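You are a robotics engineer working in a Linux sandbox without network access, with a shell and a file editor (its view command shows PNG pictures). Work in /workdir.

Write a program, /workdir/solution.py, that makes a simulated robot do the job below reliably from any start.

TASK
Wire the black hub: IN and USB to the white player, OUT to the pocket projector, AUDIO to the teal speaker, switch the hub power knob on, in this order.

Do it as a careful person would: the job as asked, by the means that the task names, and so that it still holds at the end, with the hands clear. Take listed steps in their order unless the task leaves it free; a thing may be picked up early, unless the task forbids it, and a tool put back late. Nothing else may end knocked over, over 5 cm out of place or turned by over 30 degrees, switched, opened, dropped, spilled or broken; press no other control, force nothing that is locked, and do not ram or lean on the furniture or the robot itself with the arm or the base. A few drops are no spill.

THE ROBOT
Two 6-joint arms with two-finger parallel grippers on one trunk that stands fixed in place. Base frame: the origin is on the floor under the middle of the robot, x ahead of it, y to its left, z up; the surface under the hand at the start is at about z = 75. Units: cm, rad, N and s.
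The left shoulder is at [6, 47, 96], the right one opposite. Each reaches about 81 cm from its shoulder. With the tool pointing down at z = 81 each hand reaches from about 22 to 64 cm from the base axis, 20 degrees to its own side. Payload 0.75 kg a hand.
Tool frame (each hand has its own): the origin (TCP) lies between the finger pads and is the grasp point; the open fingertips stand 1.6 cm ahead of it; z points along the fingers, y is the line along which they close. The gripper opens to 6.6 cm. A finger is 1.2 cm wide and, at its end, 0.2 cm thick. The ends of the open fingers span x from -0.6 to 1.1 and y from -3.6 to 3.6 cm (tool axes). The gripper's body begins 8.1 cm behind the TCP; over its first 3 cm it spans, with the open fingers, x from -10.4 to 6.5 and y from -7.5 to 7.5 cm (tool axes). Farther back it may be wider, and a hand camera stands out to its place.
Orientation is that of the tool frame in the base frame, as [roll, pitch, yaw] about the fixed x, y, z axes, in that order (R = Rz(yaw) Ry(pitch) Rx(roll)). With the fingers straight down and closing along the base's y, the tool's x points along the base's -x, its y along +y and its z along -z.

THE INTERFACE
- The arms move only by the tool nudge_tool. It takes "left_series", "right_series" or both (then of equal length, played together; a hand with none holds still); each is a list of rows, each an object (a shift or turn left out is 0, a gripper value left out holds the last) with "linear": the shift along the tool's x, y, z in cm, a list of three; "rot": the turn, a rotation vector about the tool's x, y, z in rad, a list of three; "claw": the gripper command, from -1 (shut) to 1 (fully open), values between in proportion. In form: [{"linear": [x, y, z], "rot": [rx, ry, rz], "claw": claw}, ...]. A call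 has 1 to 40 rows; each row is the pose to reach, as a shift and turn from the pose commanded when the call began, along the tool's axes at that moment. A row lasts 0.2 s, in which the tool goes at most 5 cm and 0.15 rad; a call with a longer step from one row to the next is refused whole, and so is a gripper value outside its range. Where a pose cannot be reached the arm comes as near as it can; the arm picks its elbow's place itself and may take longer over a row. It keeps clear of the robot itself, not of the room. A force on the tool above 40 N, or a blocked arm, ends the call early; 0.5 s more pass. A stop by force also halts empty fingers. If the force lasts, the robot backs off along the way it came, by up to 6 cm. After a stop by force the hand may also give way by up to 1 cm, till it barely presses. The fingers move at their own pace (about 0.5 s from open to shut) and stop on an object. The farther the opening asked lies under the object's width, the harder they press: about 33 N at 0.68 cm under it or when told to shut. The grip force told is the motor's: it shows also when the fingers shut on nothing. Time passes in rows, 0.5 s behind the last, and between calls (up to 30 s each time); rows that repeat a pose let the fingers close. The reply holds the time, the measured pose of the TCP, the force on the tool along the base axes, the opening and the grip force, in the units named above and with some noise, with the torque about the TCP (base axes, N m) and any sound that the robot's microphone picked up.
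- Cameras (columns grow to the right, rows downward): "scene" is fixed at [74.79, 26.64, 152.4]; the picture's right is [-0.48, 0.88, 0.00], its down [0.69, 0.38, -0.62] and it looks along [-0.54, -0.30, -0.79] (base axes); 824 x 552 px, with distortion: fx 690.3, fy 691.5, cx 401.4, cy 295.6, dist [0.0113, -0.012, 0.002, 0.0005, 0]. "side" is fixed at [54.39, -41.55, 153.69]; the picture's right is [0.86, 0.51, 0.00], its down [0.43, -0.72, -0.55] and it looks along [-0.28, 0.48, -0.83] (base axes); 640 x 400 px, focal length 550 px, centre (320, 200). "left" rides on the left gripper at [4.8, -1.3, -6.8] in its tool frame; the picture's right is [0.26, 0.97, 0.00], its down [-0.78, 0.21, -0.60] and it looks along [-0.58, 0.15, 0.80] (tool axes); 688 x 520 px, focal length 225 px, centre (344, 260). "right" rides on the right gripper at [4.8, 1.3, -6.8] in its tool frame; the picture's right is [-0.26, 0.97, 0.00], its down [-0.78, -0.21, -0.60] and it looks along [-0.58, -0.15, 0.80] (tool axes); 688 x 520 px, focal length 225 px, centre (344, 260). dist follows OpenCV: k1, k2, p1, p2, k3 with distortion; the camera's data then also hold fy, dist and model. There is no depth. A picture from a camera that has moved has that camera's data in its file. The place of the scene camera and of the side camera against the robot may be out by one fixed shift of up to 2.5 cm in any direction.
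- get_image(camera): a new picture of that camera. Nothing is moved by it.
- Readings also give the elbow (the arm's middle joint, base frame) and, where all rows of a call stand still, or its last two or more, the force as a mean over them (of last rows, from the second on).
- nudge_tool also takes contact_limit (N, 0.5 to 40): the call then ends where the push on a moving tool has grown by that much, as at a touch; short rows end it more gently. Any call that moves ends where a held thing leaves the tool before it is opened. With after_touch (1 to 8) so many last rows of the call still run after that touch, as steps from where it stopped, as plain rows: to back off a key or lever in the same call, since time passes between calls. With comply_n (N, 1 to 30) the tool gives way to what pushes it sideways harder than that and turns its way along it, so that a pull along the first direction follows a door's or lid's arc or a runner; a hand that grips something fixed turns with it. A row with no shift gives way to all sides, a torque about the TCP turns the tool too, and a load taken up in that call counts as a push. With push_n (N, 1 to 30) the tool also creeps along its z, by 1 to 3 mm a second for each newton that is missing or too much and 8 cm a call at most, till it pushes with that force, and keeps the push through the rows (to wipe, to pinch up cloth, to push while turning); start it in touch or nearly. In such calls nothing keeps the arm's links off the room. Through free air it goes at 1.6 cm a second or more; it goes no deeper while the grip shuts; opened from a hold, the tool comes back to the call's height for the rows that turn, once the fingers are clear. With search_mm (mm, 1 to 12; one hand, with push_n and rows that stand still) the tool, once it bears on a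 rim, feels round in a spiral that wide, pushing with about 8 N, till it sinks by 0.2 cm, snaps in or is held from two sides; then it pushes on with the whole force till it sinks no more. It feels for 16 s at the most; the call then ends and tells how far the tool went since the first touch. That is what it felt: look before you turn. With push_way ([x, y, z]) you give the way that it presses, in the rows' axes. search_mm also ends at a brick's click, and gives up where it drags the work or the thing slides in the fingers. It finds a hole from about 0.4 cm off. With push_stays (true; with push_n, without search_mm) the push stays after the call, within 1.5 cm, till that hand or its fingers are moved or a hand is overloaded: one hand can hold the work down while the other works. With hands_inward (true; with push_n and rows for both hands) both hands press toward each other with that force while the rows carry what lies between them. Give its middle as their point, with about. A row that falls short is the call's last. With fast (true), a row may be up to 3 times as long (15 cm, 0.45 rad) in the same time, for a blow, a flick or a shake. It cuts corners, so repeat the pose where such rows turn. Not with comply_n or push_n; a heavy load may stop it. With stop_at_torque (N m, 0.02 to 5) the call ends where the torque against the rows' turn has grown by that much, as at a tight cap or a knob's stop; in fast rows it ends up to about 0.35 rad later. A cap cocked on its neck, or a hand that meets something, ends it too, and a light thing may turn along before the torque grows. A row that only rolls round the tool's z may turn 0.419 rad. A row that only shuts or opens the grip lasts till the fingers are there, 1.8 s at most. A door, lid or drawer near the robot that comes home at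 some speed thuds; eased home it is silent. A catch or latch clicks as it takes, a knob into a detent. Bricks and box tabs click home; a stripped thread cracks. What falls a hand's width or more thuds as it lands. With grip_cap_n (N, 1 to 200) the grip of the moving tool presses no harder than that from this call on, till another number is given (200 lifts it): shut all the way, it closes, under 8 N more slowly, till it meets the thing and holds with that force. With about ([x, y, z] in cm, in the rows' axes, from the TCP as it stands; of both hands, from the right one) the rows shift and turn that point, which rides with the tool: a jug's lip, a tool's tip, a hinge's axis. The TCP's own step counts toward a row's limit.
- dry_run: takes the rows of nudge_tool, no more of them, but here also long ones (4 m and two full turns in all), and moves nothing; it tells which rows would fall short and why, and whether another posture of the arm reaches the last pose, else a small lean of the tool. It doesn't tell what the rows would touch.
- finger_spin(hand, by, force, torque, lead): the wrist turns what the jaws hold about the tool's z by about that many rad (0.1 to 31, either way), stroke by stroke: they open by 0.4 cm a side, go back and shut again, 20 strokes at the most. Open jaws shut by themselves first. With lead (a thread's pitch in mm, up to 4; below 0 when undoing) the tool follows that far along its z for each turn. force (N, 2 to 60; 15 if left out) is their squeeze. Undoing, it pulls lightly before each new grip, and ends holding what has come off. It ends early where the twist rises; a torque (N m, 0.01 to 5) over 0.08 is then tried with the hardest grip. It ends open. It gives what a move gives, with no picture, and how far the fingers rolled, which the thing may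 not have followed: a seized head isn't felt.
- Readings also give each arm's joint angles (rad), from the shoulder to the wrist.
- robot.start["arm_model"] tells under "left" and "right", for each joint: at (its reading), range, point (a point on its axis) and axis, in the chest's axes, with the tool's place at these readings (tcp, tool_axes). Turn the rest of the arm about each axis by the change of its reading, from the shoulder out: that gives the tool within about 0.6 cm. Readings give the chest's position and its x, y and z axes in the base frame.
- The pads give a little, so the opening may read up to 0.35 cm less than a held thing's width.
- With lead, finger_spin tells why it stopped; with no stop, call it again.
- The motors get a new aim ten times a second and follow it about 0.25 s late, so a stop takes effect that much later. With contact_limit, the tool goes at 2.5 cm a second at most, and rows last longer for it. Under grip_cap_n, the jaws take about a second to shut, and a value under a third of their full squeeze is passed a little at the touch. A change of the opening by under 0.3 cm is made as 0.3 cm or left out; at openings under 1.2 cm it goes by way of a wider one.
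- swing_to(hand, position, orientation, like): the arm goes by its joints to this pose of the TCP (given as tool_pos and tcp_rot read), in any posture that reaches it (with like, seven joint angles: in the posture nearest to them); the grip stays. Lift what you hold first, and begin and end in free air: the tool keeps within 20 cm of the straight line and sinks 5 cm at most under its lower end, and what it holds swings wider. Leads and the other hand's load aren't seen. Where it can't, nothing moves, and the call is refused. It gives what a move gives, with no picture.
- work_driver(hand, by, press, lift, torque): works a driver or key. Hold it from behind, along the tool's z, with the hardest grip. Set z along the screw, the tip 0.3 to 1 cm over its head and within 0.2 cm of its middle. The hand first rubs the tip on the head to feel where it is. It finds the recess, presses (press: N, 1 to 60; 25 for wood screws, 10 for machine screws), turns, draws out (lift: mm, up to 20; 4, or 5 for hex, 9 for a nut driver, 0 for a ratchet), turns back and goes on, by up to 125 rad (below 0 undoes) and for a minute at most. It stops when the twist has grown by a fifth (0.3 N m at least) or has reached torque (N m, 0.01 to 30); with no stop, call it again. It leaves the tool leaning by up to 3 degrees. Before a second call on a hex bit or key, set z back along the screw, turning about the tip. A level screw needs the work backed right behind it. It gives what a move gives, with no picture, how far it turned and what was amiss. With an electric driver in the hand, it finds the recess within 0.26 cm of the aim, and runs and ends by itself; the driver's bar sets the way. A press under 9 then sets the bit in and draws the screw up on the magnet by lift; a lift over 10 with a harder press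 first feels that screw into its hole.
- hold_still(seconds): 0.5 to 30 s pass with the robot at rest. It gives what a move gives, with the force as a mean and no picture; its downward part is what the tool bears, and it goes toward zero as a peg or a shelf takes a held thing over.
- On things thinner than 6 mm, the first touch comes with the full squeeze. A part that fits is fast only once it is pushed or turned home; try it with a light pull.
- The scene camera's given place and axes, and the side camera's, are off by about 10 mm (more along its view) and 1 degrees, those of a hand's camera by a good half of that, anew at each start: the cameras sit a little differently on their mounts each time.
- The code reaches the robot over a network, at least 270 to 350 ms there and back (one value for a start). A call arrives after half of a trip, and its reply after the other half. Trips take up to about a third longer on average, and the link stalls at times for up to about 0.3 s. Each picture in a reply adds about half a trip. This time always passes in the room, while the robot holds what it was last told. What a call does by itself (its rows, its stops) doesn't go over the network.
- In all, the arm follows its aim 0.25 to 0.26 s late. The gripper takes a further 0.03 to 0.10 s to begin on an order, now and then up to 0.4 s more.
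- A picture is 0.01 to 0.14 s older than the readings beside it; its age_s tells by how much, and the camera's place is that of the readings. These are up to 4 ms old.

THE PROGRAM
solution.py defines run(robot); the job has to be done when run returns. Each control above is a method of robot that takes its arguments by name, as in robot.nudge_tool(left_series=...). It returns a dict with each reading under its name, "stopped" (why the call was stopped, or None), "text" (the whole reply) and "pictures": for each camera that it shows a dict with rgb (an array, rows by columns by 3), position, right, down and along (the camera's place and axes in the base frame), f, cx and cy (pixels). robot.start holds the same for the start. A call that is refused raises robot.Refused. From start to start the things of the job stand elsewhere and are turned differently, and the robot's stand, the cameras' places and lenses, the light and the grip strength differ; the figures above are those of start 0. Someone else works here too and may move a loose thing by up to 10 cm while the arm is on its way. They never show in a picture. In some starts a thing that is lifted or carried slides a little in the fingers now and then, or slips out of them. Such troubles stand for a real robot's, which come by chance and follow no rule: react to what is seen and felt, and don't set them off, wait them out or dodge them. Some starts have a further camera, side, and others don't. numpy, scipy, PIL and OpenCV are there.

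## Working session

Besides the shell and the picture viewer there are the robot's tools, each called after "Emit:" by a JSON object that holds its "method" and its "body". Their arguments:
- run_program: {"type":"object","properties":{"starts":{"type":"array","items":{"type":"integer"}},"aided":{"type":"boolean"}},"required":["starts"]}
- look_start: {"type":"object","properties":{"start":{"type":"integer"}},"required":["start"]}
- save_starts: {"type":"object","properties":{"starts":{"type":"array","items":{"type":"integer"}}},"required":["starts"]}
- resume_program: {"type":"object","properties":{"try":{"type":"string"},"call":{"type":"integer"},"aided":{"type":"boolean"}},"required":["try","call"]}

Start 0 reads:
time_s: 0.0
left_tool_pos: [32.31, 14.35, 104.53]
left_tcp_rot: [3.13, -0.009, 3.138]
left_force: [-1.1, 0.2, 0.7]
left_ft_torque: [0.0, 0.04, 0.0]
left_opening: 6.59
left_grasp_force: 0.0
left_joint angles: [0.892, 0.215, 0.0, 1.34, 0.0, 1.602, 0.888]
left_elbow: [13.7, 37.51, 124.01]
right_tool_pos: [33.59, -10.6, 104.48]
right_tcp_rot: [-3.131, -0.012, -3.136]
right_force: [0.3, 0.7, 0.6]
right_ft_torque: [-0.01, 0.02, -0.01]
right_opening: 6.59
right_grasp_force: 0.0
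right_joint angles: [0.922, 0.358, 0.0, 1.133, 0.003, 1.667, 0.915]
right_elbow: [15.69, -34.19, 121.99]
chest position: [-0.0, 0.02, 96.01]
chest axes: [[1.0, 0.0, 0.0], [0.0, 1.0, 0.0], [0.0, 0.0, 1.0]]
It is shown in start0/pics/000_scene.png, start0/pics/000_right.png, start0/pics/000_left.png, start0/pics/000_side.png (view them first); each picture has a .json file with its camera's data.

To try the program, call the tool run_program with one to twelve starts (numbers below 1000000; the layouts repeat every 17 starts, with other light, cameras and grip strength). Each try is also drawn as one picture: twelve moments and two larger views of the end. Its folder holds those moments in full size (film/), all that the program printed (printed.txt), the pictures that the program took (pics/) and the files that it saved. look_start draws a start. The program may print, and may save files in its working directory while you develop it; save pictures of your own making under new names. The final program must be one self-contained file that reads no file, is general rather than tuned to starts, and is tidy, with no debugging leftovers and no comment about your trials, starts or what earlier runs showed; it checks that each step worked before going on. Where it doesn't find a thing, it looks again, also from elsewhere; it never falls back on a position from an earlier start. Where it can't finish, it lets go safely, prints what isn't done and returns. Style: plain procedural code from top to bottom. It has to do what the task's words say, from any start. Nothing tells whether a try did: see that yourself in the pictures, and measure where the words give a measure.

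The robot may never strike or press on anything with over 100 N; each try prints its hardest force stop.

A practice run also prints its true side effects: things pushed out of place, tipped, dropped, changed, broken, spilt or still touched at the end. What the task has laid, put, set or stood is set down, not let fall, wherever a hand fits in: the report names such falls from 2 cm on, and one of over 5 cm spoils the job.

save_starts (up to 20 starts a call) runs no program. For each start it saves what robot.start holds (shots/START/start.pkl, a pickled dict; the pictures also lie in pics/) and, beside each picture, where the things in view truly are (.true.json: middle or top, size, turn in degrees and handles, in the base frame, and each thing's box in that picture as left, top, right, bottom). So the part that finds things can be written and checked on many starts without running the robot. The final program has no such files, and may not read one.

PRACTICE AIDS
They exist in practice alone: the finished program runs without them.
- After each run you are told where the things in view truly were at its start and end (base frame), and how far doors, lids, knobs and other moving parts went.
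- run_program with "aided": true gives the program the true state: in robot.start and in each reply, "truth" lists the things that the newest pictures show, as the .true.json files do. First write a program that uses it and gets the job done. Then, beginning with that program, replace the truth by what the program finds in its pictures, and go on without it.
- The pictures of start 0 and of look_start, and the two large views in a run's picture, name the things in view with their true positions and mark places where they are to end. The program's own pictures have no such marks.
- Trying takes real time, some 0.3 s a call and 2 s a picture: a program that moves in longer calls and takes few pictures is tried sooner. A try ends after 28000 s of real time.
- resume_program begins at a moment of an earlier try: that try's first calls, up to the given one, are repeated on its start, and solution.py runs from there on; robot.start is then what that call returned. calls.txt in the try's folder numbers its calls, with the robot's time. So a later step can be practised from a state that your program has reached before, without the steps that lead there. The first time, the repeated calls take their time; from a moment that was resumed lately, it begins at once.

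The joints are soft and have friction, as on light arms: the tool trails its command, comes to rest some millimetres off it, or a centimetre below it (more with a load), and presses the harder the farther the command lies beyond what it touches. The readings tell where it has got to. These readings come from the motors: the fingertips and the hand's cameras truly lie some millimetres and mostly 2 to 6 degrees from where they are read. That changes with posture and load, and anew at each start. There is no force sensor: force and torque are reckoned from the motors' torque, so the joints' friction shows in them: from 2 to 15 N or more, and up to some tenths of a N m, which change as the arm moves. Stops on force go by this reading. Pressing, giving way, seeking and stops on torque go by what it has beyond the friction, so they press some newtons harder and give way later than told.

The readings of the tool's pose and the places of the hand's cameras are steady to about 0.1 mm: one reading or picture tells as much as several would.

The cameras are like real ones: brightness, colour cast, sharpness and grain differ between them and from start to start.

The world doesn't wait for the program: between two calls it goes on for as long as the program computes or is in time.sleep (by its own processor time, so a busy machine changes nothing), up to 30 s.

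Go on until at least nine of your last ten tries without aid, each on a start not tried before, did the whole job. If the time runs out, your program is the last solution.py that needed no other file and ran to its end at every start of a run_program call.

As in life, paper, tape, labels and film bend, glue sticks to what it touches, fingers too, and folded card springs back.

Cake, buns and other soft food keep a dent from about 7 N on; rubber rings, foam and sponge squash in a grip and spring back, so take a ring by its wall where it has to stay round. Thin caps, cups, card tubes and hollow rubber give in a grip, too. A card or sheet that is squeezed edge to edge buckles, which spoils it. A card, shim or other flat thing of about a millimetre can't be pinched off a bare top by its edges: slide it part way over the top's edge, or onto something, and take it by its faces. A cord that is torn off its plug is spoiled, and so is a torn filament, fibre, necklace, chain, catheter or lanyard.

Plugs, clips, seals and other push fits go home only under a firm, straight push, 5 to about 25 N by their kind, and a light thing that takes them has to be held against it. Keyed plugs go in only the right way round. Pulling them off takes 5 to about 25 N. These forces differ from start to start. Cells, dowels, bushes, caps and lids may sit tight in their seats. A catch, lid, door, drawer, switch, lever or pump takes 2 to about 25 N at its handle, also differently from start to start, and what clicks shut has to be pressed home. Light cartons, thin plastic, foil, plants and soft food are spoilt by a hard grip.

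```bash
cd /workdir; ls -laR . | head -50; cat start0/pics/*.json; nproc; free -g; python3 -V
```

```text
.:
total 16
drwxr-xr-x  4 agent agent 4096 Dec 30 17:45 .
drwxr-xr-x 22 root  root  4096 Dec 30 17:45 ..
drwxr-xr-x  2 agent agent 4096 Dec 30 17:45 pics
drwxr-xr-x  3 agent agent 4096 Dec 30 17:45 start0

./pics:
total 8
drwxr-xr-x 2 agent agent 4096 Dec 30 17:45 .
drwxr-xr-x 4 agent agent 4096 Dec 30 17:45 ..

./start0:
total 12
drwxr-xr-x 3 agent agent 4096 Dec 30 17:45 .
drwxr-xr-x 4 agent agent 4096 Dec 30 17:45 ..
drwxr-xr-x 2 agent agent 4096 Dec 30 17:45 pics

./start0/pics:
total 2080
drwxr-xr-x 2 agent agent   4096 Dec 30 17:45 .
drwxr-xr-x 3 agent agent   4096 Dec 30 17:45 ..
-rw-r--r-- 1 agent agent    193 Jan  1  1970 000_left.json
-rw-r--r-- 1 agent agent 481339 Jan  1  1970 000_left.png
-rw-r--r-- 1 agent agent    196 Jan  1  1970 000_right.json
-rw-r--r-- 1 agent agent 526701 Jan  1  1970 000_right.png
-rw-r--r-- 1 agent agent    271 Jan  1  1970 000_scene.json
-rw-r--r-- 1 agent agent 704849 Jan  1  1970 000_scene.png
-rw-r--r-- 1 agent agent    195 Jan  1  1970 000_side.json
-rw-r--r-- 1 agent agent 383263 Jan  1  1970 000_side.png
{"position": [27.53, 13.06, 111.45], "right": [-0.2535, 0.9672, 0.0126], "down": [0.7813, 0.197, 0.5923], "along": [0.5704, 0.16, -0.8056], "f": 224.8, "cx": 344.0, "cy": 260.0, "age_s": 0.024}{"position": [28.8, -9.34, 111.32], "right": [0.2499, 0.9682, -0.0141], "down": [0.7841, -0.1937, 0.5896], "along": [0.568, -0.1584, -0.8077], "f": 224.8, "cx": 344.0, "cy": 260.0, "age_s": 0.047}{"position": [74.79, 26.64, 152.4], "right": [-0.4816, 0.8764, 0.0], "down": [0.6907, 0.3795, -0.6156], "along": [-0.5395, -0.2964, -0.7881], "f": 690.3, "cx": 401.4, "cy": 295.6, "fy": 691.5, "dist": [0.0113, -0.012, 0.002, 0.0005, 0], "model":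 "radial", "age_s": 0.025}{"position": [54.39, -41.55, 153.69], "right": [0.8593, 0.5114, 0.0], "down": [0.4258, -0.7154, -0.554], "along": [-0.2833, 0.4761, -0.8325], "f": 549.5, "cx": 320.0, "cy": 200.0, "age_s": 0.044}2
               total        used        free      shared  buff/cache   available
Mem:               3           0           3           0           0           3
Swap:              0           0           0
Python 3.13.15
```

View /workdir/start0/pics/000_scene.png

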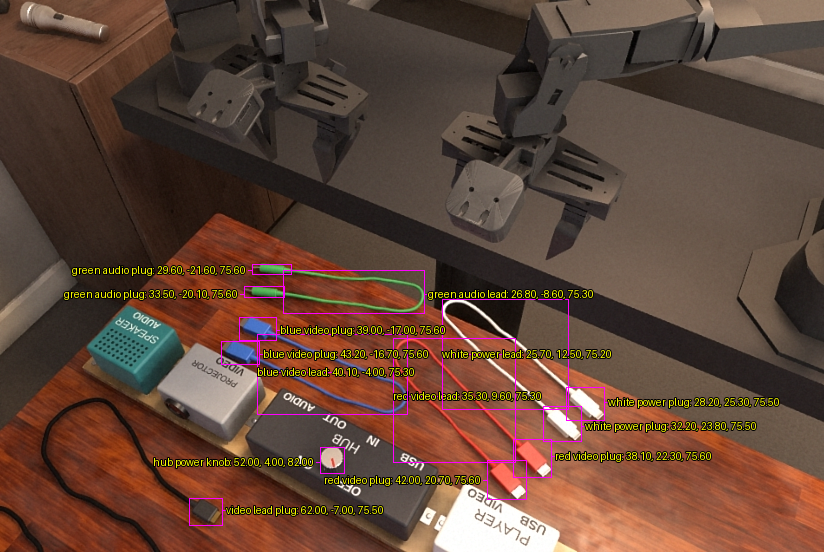

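View /workdir/start0/pics/000_right.png

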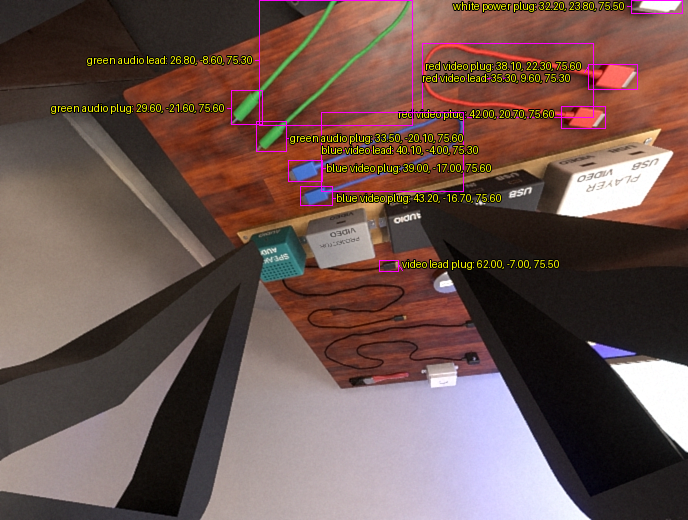

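View /workdir/start0/pics/000_left.png

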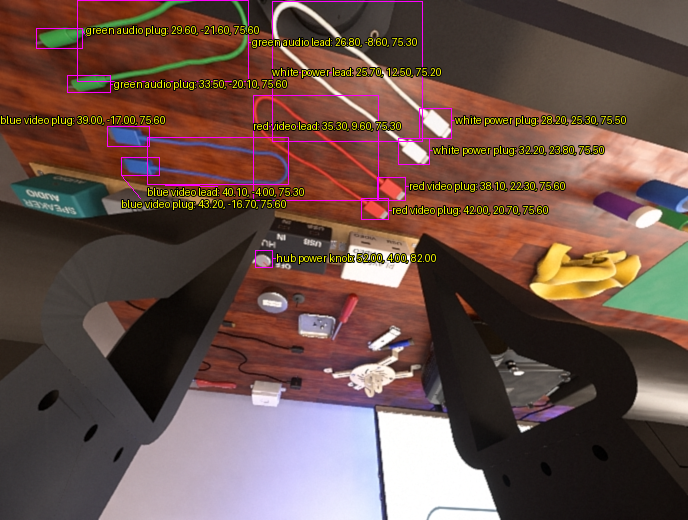

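View /workdir/start0/pics/000_side.png

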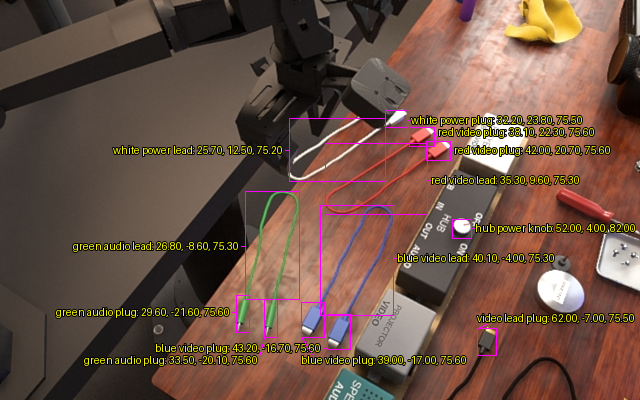

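Emit:
{"method": "save_starts", "body": {"starts": [0,1,2,3,4,5,6,7,8,9,10,11,12,13,14,15,16]}}

```text
shots/0: start.pkl, pics/000_scene.true.json, pics/000_right.true.json, pics/000_left.true.json, pics/000_side.true.json
shots/1: start.pkl, pics/000_scene.true.json, pics/000_right.true.json, pics/000_left.true.json, pics/000_side.true.json
shots/2: start.pkl, pics/000_scene.true.json, pics/000_right.true.json, pics/000_left.true.json, pics/000_side.true.json
shots/3: start.pkl, pics/000_scene.true.json, pics/000_right.true.json, pics/000_left.true.json, pics/000_side.true.json
shots/4: start.pkl, pics/000_scene.true.json, pics/000_right.true.json, pics/000_left.true.json, pics/000_side.true.json
shots/5: start.pkl, pics/000_scene.true.json, pics/000_right.true.json, pics/000_left.true.json, pics/000_side.true.json
shots/6: start.pkl, pics/000_scene.true.json, pics/000_right.true.json, pics/000_left.true.json, pics/000_side.true.json
shots/7: start.pkl, pics/000_scene.true.json, pics/000_right.true.json, pics/000_left.true.json, pics/000_side.true.json
shots/8: start.pkl, pics/000_scene.true.json, pics/000_right.true.json, pics/000_left.true.json, pics/000_side.true.json
shots/9: start.pkl, pics/000_scene.true.json, pics/000_right.true.json, pics/000_left.true.json, pics/000_side.true.json
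shots/10: start.pkl, pics/000_scene.true.json, pics/000_right.true.json, pics/000_left.true.json, pics/000_side.true.json
shots/11: start.pkl, pics/000_scene.true.json, pics/000_right.true.json, pics/000_left.true.json, pics/000_side.true.json
shots/12: start.pkl, pics/000_scene.true.json, pics/000_right.true.json, pics/000_left.true.json, pics/000_side.true.json
shots/13: start.pkl, pics/000_scene.true.json, pics/000_right.true.json, pics/000_left.true.json, pics/000_side.true.json
shots/14: start.pkl, pics/000_scene.true.json, pics/000_right.true.json, pics/000_left.true.json, pics/000_side.true.json
shots/15: start.pkl, pics/000_scene.true.json, pics/000_right.true.json, pics/000_left.true.json, pics/000_side.true.json
shots/16: start.pkl, pics/000_scene.true.json, pics/000_right.true.json, pics/000_left.true.json, pics/000_side.true.json
```

```bash
cd /workdir; ls shots/0 shots/0/pics; cat shots/0/pics/000_scene.true.json; echo; cat shots/0/pics/000_left.true.json; python3 -c "
import pickle
d=pickle.load(open('shots/0/start.pkl','rb'))
for k,v in d.items():
    if k=='pictures':
        for c,p in v.items(): print(c,{a:(b if a!='rgb' else b.shape) for a,b in p.items()})
    else: print(k,v)
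"; pip list 2>/dev/null
```

```text
shots/0:
pics
start.pkl

shots/0/pics:
000_left.json
000_left.png
000_left.true.json
000_right.json
000_right.png
000_right.true.json
000_scene.json
000_scene.png
000_scene.true.json
000_side.json
000_side.png
000_side.true.json
{"time_s": 0.0, "things": [{"name": "red video lead", "centre": [35.3, 9.6, 75.3], "corners": [[41.1, 18.5, 75.6], [37.2, 20.0, 75.6], [30.4, 1.6, 75.2], [33.6, 1.2, 75.2]], "top_z": 75.6, "box": [393, 338, 515, 462]}, {"name": "red video plug", "centre": [42.0, 20.7, 75.6], "size": [2.0, 1.2, 5.3], "yaw": -22.0, "tilt": 90, "foot_top_z": [75.0, 76.2], "box": [487, 460, 526, 499]}, {"name": "red video plug", "centre": [38.1, 22.3, 75.6], "size": [2.0, 1.2, 5.3], "yaw": -22.0, "tilt": 90, "foot_top_z": [75.0, 76.2], "box": [513, 439, 551, 477]}, {"name": "white power lead", "centre": [25.7, 12.5, 75.2], "corners": [[31.3, 21.5, 75.6], [27.4, 23.0, 75.5], [21.2, 4.6, 75.0], [24.0, 3.4, 75.2]], "top_z": 75.6, "box": [442, 299, 568, 409]}, {"name": "white power plug", "centre": [32.2, 23.8, 75.5], "size": [1.7, 1.1, 5.3], "yaw": -21.0, "tilt": 90, "foot_top_z": [75.0, 76.1], "box": [543, 406, 581, 441]}, {"name": "white power plug", "centre": [28.2, 25.3, 75.5], "size": [1.7, 1.1, 5.3], "yaw": -21.0, "tilt": 90, "foot_top_z": [75.0, 76.1], "box": [566, 387, 604, 420]}, {"name": "blue video lead", "centre": [40.1, -4.0, 75.3], "corners": [[43.0, -14.2, 75.6], [40.7, 4.9, 75.2], [37.8, 5.0, 75.2], [38.8, -14.6, 75.6]], "top_z": 75.6, "box": [257, 334, 407, 414]}, {"name": "blue video plug", "centre": [43.2, -16.7, 75.6], "size": [2.0, 1.2, 5.3], "yaw": -176.0, "tilt": 90, "foot_top_z": [75.0, 76.2], "box": [221, 341, 259, 364]}, {"name": "blue video plug", "centre": [39.0, -17.0, 75.6], "size": [2.0, 1.2, 5.3], "yaw":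 -176.0, "tilt": 90, "foot_top_z": [75.0, 76.2], "box": [239, 317, 276, 340]}, {"name": "green audio lead", "centre": [26.8, -8.6, 75.3], "corners": [[32.5, -17.5, 75.6], [25.3, -0.1, 75.2], [22.1, -1.2, 75.2], [28.6, -19.0, 75.6]], "top_z": 75.6, "box": [283, 270, 424, 313]}, {"name": "green audio plug", "centre": [33.5, -20.1, 75.6], "size": [1.2, 1.2, 5.8], "yaw": -159.0, "tilt": 90, "foot_top_z": [75.0, 76.2], "box": [244, 286, 284, 297]}, {"name": "green audio plug", "centre": [29.6, -21.6, 75.6], "size": [1.2, 1.2, 5.8], "yaw": -159.0, "tilt": 90, "foot_top_z": [75.0, 76.2], "box": [252, 264, 291, 274]}, {"name": "hub power knob", "centre": [52.0, 4.0, 82.0], "handles": [[52.0, 4.0, 82.1]], "moves": "turns", "axis": [0.0, 0.0, -1.0], "pivot": [52.0, 4.0, 81.2], "now": 0.0, "shut_open": [0.0, 90.0], "box": [320, 447, 344, 473]}, {"name": "video lead plug", "centre": [62.0, -7.0, 75.5], "size": [1.9, 1.0, 3.1], "yaw": 0.0, "tilt": 90, "foot_top_z": [75.0, 75.9], "box": [189, 498, 222, 525]}]}
{"time_s": 0.0, "things": [{"name": "red video lead", "centre": [35.3, 9.6, 75.3], "corners": [[41.1, 18.5, 75.6], [37.2, 20.0, 75.6], [30.4, 1.6, 75.2], [33.6, 1.2, 75.2]], "top_z": 75.6, "box": [253, 95, 378, 200]}, {"name": "red video plug", "centre": [42.0, 20.7, 75.6], "size": [2.0, 1.2, 5.3], "yaw": -22.0, "tilt": 90, "foot_top_z": [75.0, 76.2], "box": [361, 198, 388, 219]}, {"name": "red video plug", "centre": [38.1, 22.3, 75.6], "size": [2.0, 1.2, 5.3], "yaw": -22.0, "tilt": 90, "foot_top_z": [75.0, 76.2], "box": [377, 177, 405, 200]}, {"name": "white power lead", "centre": [25.7, 12.5, 75.2], "corners": [[31.3, 21.5, 75.6], [27.4, 23.0, 75.5], [21.2, 4.6, 75.0], [24.0, 3.4, 75.2]], "top_z": 75.6, "box": [272, 1, 422, 141]}, {"name": "white power plug", "centre": [32.2,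 23.8, 75.5], "size": [1.7, 1.1, 5.3], "yaw": -21.0, "tilt": 90, "foot_top_z": [75.0, 76.1], "box": [398, 138, 429, 164]}, {"name": "white power plug", "centre": [28.2, 25.3, 75.5], "size": [1.7, 1.1, 5.3], "yaw": -21.0, "tilt": 90, "foot_top_z": [75.0, 76.1], "box": [419, 108, 451, 138]}, {"name": "blue video lead", "centre": [40.1, -4.0, 75.3], "corners": [[43.0, -14.2, 75.6], [40.7, 4.9, 75.2], [37.8, 5.0, 75.2], [38.8, -14.6, 75.6]], "top_z": 75.6, "box": [147, 137, 288, 184]}, {"name": "blue video plug", "centre": [43.2, -16.7, 75.6], "size": [2.0, 1.2, 5.3], "yaw": -176.0, "tilt": 90, "foot_top_z": [75.0, 76.2], "box": [121, 157, 159, 175]}, {"name": "blue video plug", "centre": [39.0, -17.0, 75.6], "size": [2.0, 1.2, 5.3], "yaw": -176.0, "tilt": 90, "foot_top_z": [75.0, 76.2], "box": [107, 126, 149, 146]}, {"name": "green audio lead", "centre": [26.8, -8.6, 75.3], "corners": [[32.5, -17.5, 75.6], [25.3, -0.1, 75.2], [22.1, -1.2, 75.2], [28.6, -19.0, 75.6]], "top_z": 75.6, "box": [77, 0, 248, 81]}, {"name": "green audio plug", "centre": [33.5, -20.1, 75.6], "size": [1.2, 1.2, 5.8], "yaw": -159.0, "tilt": 90, "foot_top_z": [75.0, 76.2], "box": [67, 75, 110, 92]}, {"name": "green audio plug", "centre": [29.6, -21.6, 75.6], "size": [1.2, 1.2, 5.8], "yaw": -159.0, "tilt": 90, "foot_top_z": [75.0, 76.2], "box": [36, 28, 82, 48]}, {"name": "hub power knob", "centre": [52.0, 4.0, 82.0], "handles": [[52.0, 4.0, 82.1]], "moves": "turns", "axis": [0.0, 0.0, -1.0], "pivot": [52.0, 4.0, 81.2], "now": 0.0, "shut_open": [0.0, 90.0], "box": [255, 250, 272, 267]}, {"name": "video lead plug", "centre": [62.0, -7.0, 75.5], "size": [1.9, 1.0, 3.1], "yaw": 0.0, "tilt": 90, "foot_top_z": [75.0, 75.9]}]}stopped None
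text time_s: 0.0
left_tool_pos: [32.31, 14.35, 104.53]
left_tcp_rot: [3.13, -0.009, 3.138]
left_force: [-1.1, 0.2, 0.7]
left_ft_torque: [0.0, 0.04, 0.0]
left_opening: 6.59
left_grasp_force: 0.0
left_joint angles: [0.892, 0.215, 0.0, 1.34, 0.0, 1.602, 0.888]
left_elbow: [13.7, 37.51, 124.01]
right_tool_pos: [33.59, -10.6, 104.48]
right_tcp_rot: [-3.131, -0.012, -3.136]
right_force: [0.3, 0.7, 0.6]
right_ft_torque: [-0.01, 0.02, -0.01]
right_opening: 6.59
right_grasp_force: 0.0
right_joint angles: [0.922, 0.358, 0.0, 1.133, 0.003, 1.667, 0.915]
right_elbow: [15.69, -34.19, 121.99]
chest position: [-0.0, 0.02, 96.01]
chest axes: [[1.0, 0.0, 0.0], [0.0, 1.0, 0.0], [0.0, 0.0, 1.0]]
time_s 0.0
left_tool_pos [32.31, 14.35, 104.53]
left_tcp_rot [3.13, -0.009, 3.138]
left_force [-1.1, 0.2, 0.7]
left_ft_torque [0.0, 0.04, 0.0]
left_opening 6.59
left_grasp_force 0.0
left_joint angles [0.892, 0.215, 0.0, 1.34, 0.0, 1.602, 0.888]
left_elbow [13.7, 37.51, 124.01]
right_tool_pos [33.59, -10.6, 104.48]
right_tcp_rot [-3.131, -0.012, -3.136]
right_force [0.3, 0.7, 0.6]
right_ft_torque [-0.01, 0.02, -0.01]
right_opening 6.59
right_grasp_force 0.0
right_joint angles [0.922, 0.358, 0.0, 1.133, 0.003, 1.667, 0.915]
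right_elbow [15.69, -34.19, 121.99]
chest position [-0.0, 0.02, 96.01]
chest axes [[1.0, 0.0, 0.0], [0.0, 1.0, 0.0], [0.0, 0.0, 1.0]]
scene {'position': array([ 74.79,  26.64, 152.4 ]), 'right': array([-0.4816,  0.8764,  0.    ]), 'down': array([ 0.6907,  0.3795, -0.6156]), 'along': array([-0.5395, -0.2964, -0.7881]), 'f': 690.3, 'cx': 401.4, 'cy': 295.6, 'fy': 691.5, 'dist': array([ 0.0113, -0.012 ,  0.002 ,  0.0005,  0.    ]), 'model': 'radial', 'age_s': 0.025, 'rgb': (552, 824, 3)}
right {'position': array([ 28.8 ,  -9.34, 111.32]), 'right': array([ 0.2499,  0.9682, -0.0141]), 'down': array([ 0.7841, -0.1937,  0.5896]), 'along': array([ 0.568 , -0.1584, -0.8077]), 'f': 224.8, 'cx': 344.0, 'cy': 260.0, 'age_s': 0.047, 'rgb': (520, 688, 3)}
left {'position': array([ 27.53,  13.06, 111.45]), 'right': array([-0.2535,  0.9672,  0.0126]), 'down': array([0.7813, 0.197 , 0.5923]), 'along': array([ 0.5704,  0.16  , -0.8056]), 'f': 224.8, 'cx': 344.0, 'cy': 260.0, 'age_s': 0.024, 'rgb': (520, 688, 3)}
side {'position': array([ 54.39, -41.55, 153.69]), 'right': array([0.8593, 0.5114, 0.    ]), 'down': array([ 0.4258, -0.7154, -0.554 ]), 'along': array([-0.2833,  0.4761, -0.8325]), 'f': 549.5, 'cx': 320.0, 'cy': 200.0, 'age_s': 0.044, 'rgb': (400, 640, 3)}
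arm_model {'left': {'at': [0.89274, 0.21502, 0.0, 1.33971, -0.0007, 1.60151, 0.88907], 'range': [[-3.05433, 3.05433], [-1.81514, 1.22173], [0.0, 0.0], [0.03491, 3.10669], [-3.05433, 3.05433], [-1.8326, 2.19911], [-3.05433, 3.05433]], 'point': [[6.0, 47.0, -4.8], [6.0, 47.0, 0.0], [6.0, 47.0, 0.0], [13.66, 37.49, 28.04], [26.21, 21.91, 28.36], [32.48, 14.13, 28.52], [32.39, 14.25, 18.05]], 'axis': [[0.0, 0.0, -1.0], [0.7788, 0.6273, 0.0], [0.0, 0.0, 0.0], [0.7788, 0.6273, 0.0], [-0.6273, 0.7786, -0.0161], [0.7787, 0.6273, 0.0006], [0.0086, -0.0117, 0.9999]], 'slides': [False, False, False, False, False, False, False], 'tcp': [32.32, 14.36, 8.55], 'tool_axes': [[-1.0, 0.0028, 0.0079], [0.0029, 0.9999, 0.0117], [-0.0078, 0.0117, -0.9999]]}, 'right': {'at': [0.92101, 0.35762, 0.0, 1.13237, 0.00349, 1.66731, 0.91473], 'range': [[-3.05433, 3.05433], [-1.81514, 1.22173], [0.0, 0.0], [0.03491, 3.10669], [-3.05433, 3.05433], [-1.8326, 2.19911], [-3.05433, 3.05433]], 'point': [[6.0, -47.0, -4.81], [6.0, -47.0, 0.0], [6.0, -47.0, 0.0], [15.73, -34.2, 26.02], [27.79, -18.32, 27.63], [33.82, -10.39, 28.44], [33.69, -10.5, 17.97]], 'axis': [[0.0, 0.0, 1.0], [-0.7962, 0.605, 0.0], [0.0, 0.0, 0.0], [-0.7962, 0.605, 0.0], [0.603, 0.7936, 0.0807], [-0.7964, 0.6048, 0.0035], [-0.0123, -0.0105, -0.9999]], 'slides': [False, False, False, False, False, False, False], 'tcp': [33.58, -10.6, 8.47], 'tool_axes': [[-0.9999, -0.0057, 0.0116], [-0.0058, 0.9999, -0.0104], [-0.0115, -0.0105, -0.9999]]}}
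```

```bash
cd /workdir; python3 -c "
import numpy,scipy,cv2,PIL; print(numpy.__version__,scipy.__version__,cv2.__version__,PIL.__version__)"; python3 -c "import matplotlib" ; python3 -c "import torch"; python3 -c "import sklearn"; which gcc g++ cc
mkdir -p v; cat > mont.py <<'E'
import sys,cv2,numpy as np
def mont(files,out,cols=3,w=None):
    ims=[cv2.imread(f) if isinstance(f,str) else f for f in files]
    if w: ims=[cv2.resize(i,(w,int(i.shape[0]*w/i.shape[1])),interpolation=cv2.INTER_AREA if w<i.shape[1] else cv2.INTER_CUBIC) for i in ims]
    H=max(i.shape[0] for i in ims);W=max(i.shape[1] for i in ims)
    rows=(len(ims)+cols-1)//cols
    o=np.zeros((rows*H,cols*W,3),np.uint8)
    for k,i in enumerate(ims):
        o[k//cols*H:k//cols*H+i.shape[0],k%cols*W:k%cols*W+i.shape[1]]=i
    cv2.imwrite(out,o)
if __name__=='__main__':
    mont(sys.argv[4:],sys.argv[1],int(sys.argv[2]),int(sys.argv[3]) or None)
E
python3 mont.py v/a.png 3 660 shots/{0,1,2,3,4,5,6,7,8}/pics/000_scene.png;python3 mont.py v/b.png 3 660 shots/{9,10,11,12,13,14,15,16}/pics/000_scene.png
```

```text
2.3.5 1.16.1 4.12.0 12.3.0Traceback (most recent call last):
  File "<string>", line 1, in <module>
    import matplotlib
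ModuleNotFoundError: No module named 'matplotlib'
Traceback (most recent call last):
  File "<string>", line 1, in <module>
    import torch
ModuleNotFoundError: No module named 'torch'
Traceback (most recent call last):
  File "<string>", line 1, in <module>
    import sklearn
ModuleNotFoundError: No module named 'sklearn'
which: no gcc in (/usr/local/sbin:/usr/local/bin:/usr/sbin:/usr/bin:/sbin:/bin)
which: no g++ in (/usr/local/sbin:/usr/local/bin:/usr/sbin:/usr/bin:/sbin:/bin)
which: no cc in (/usr/local/sbin:/usr/local/bin:/usr/sbin:/usr/bin:/sbin:/bin)
```

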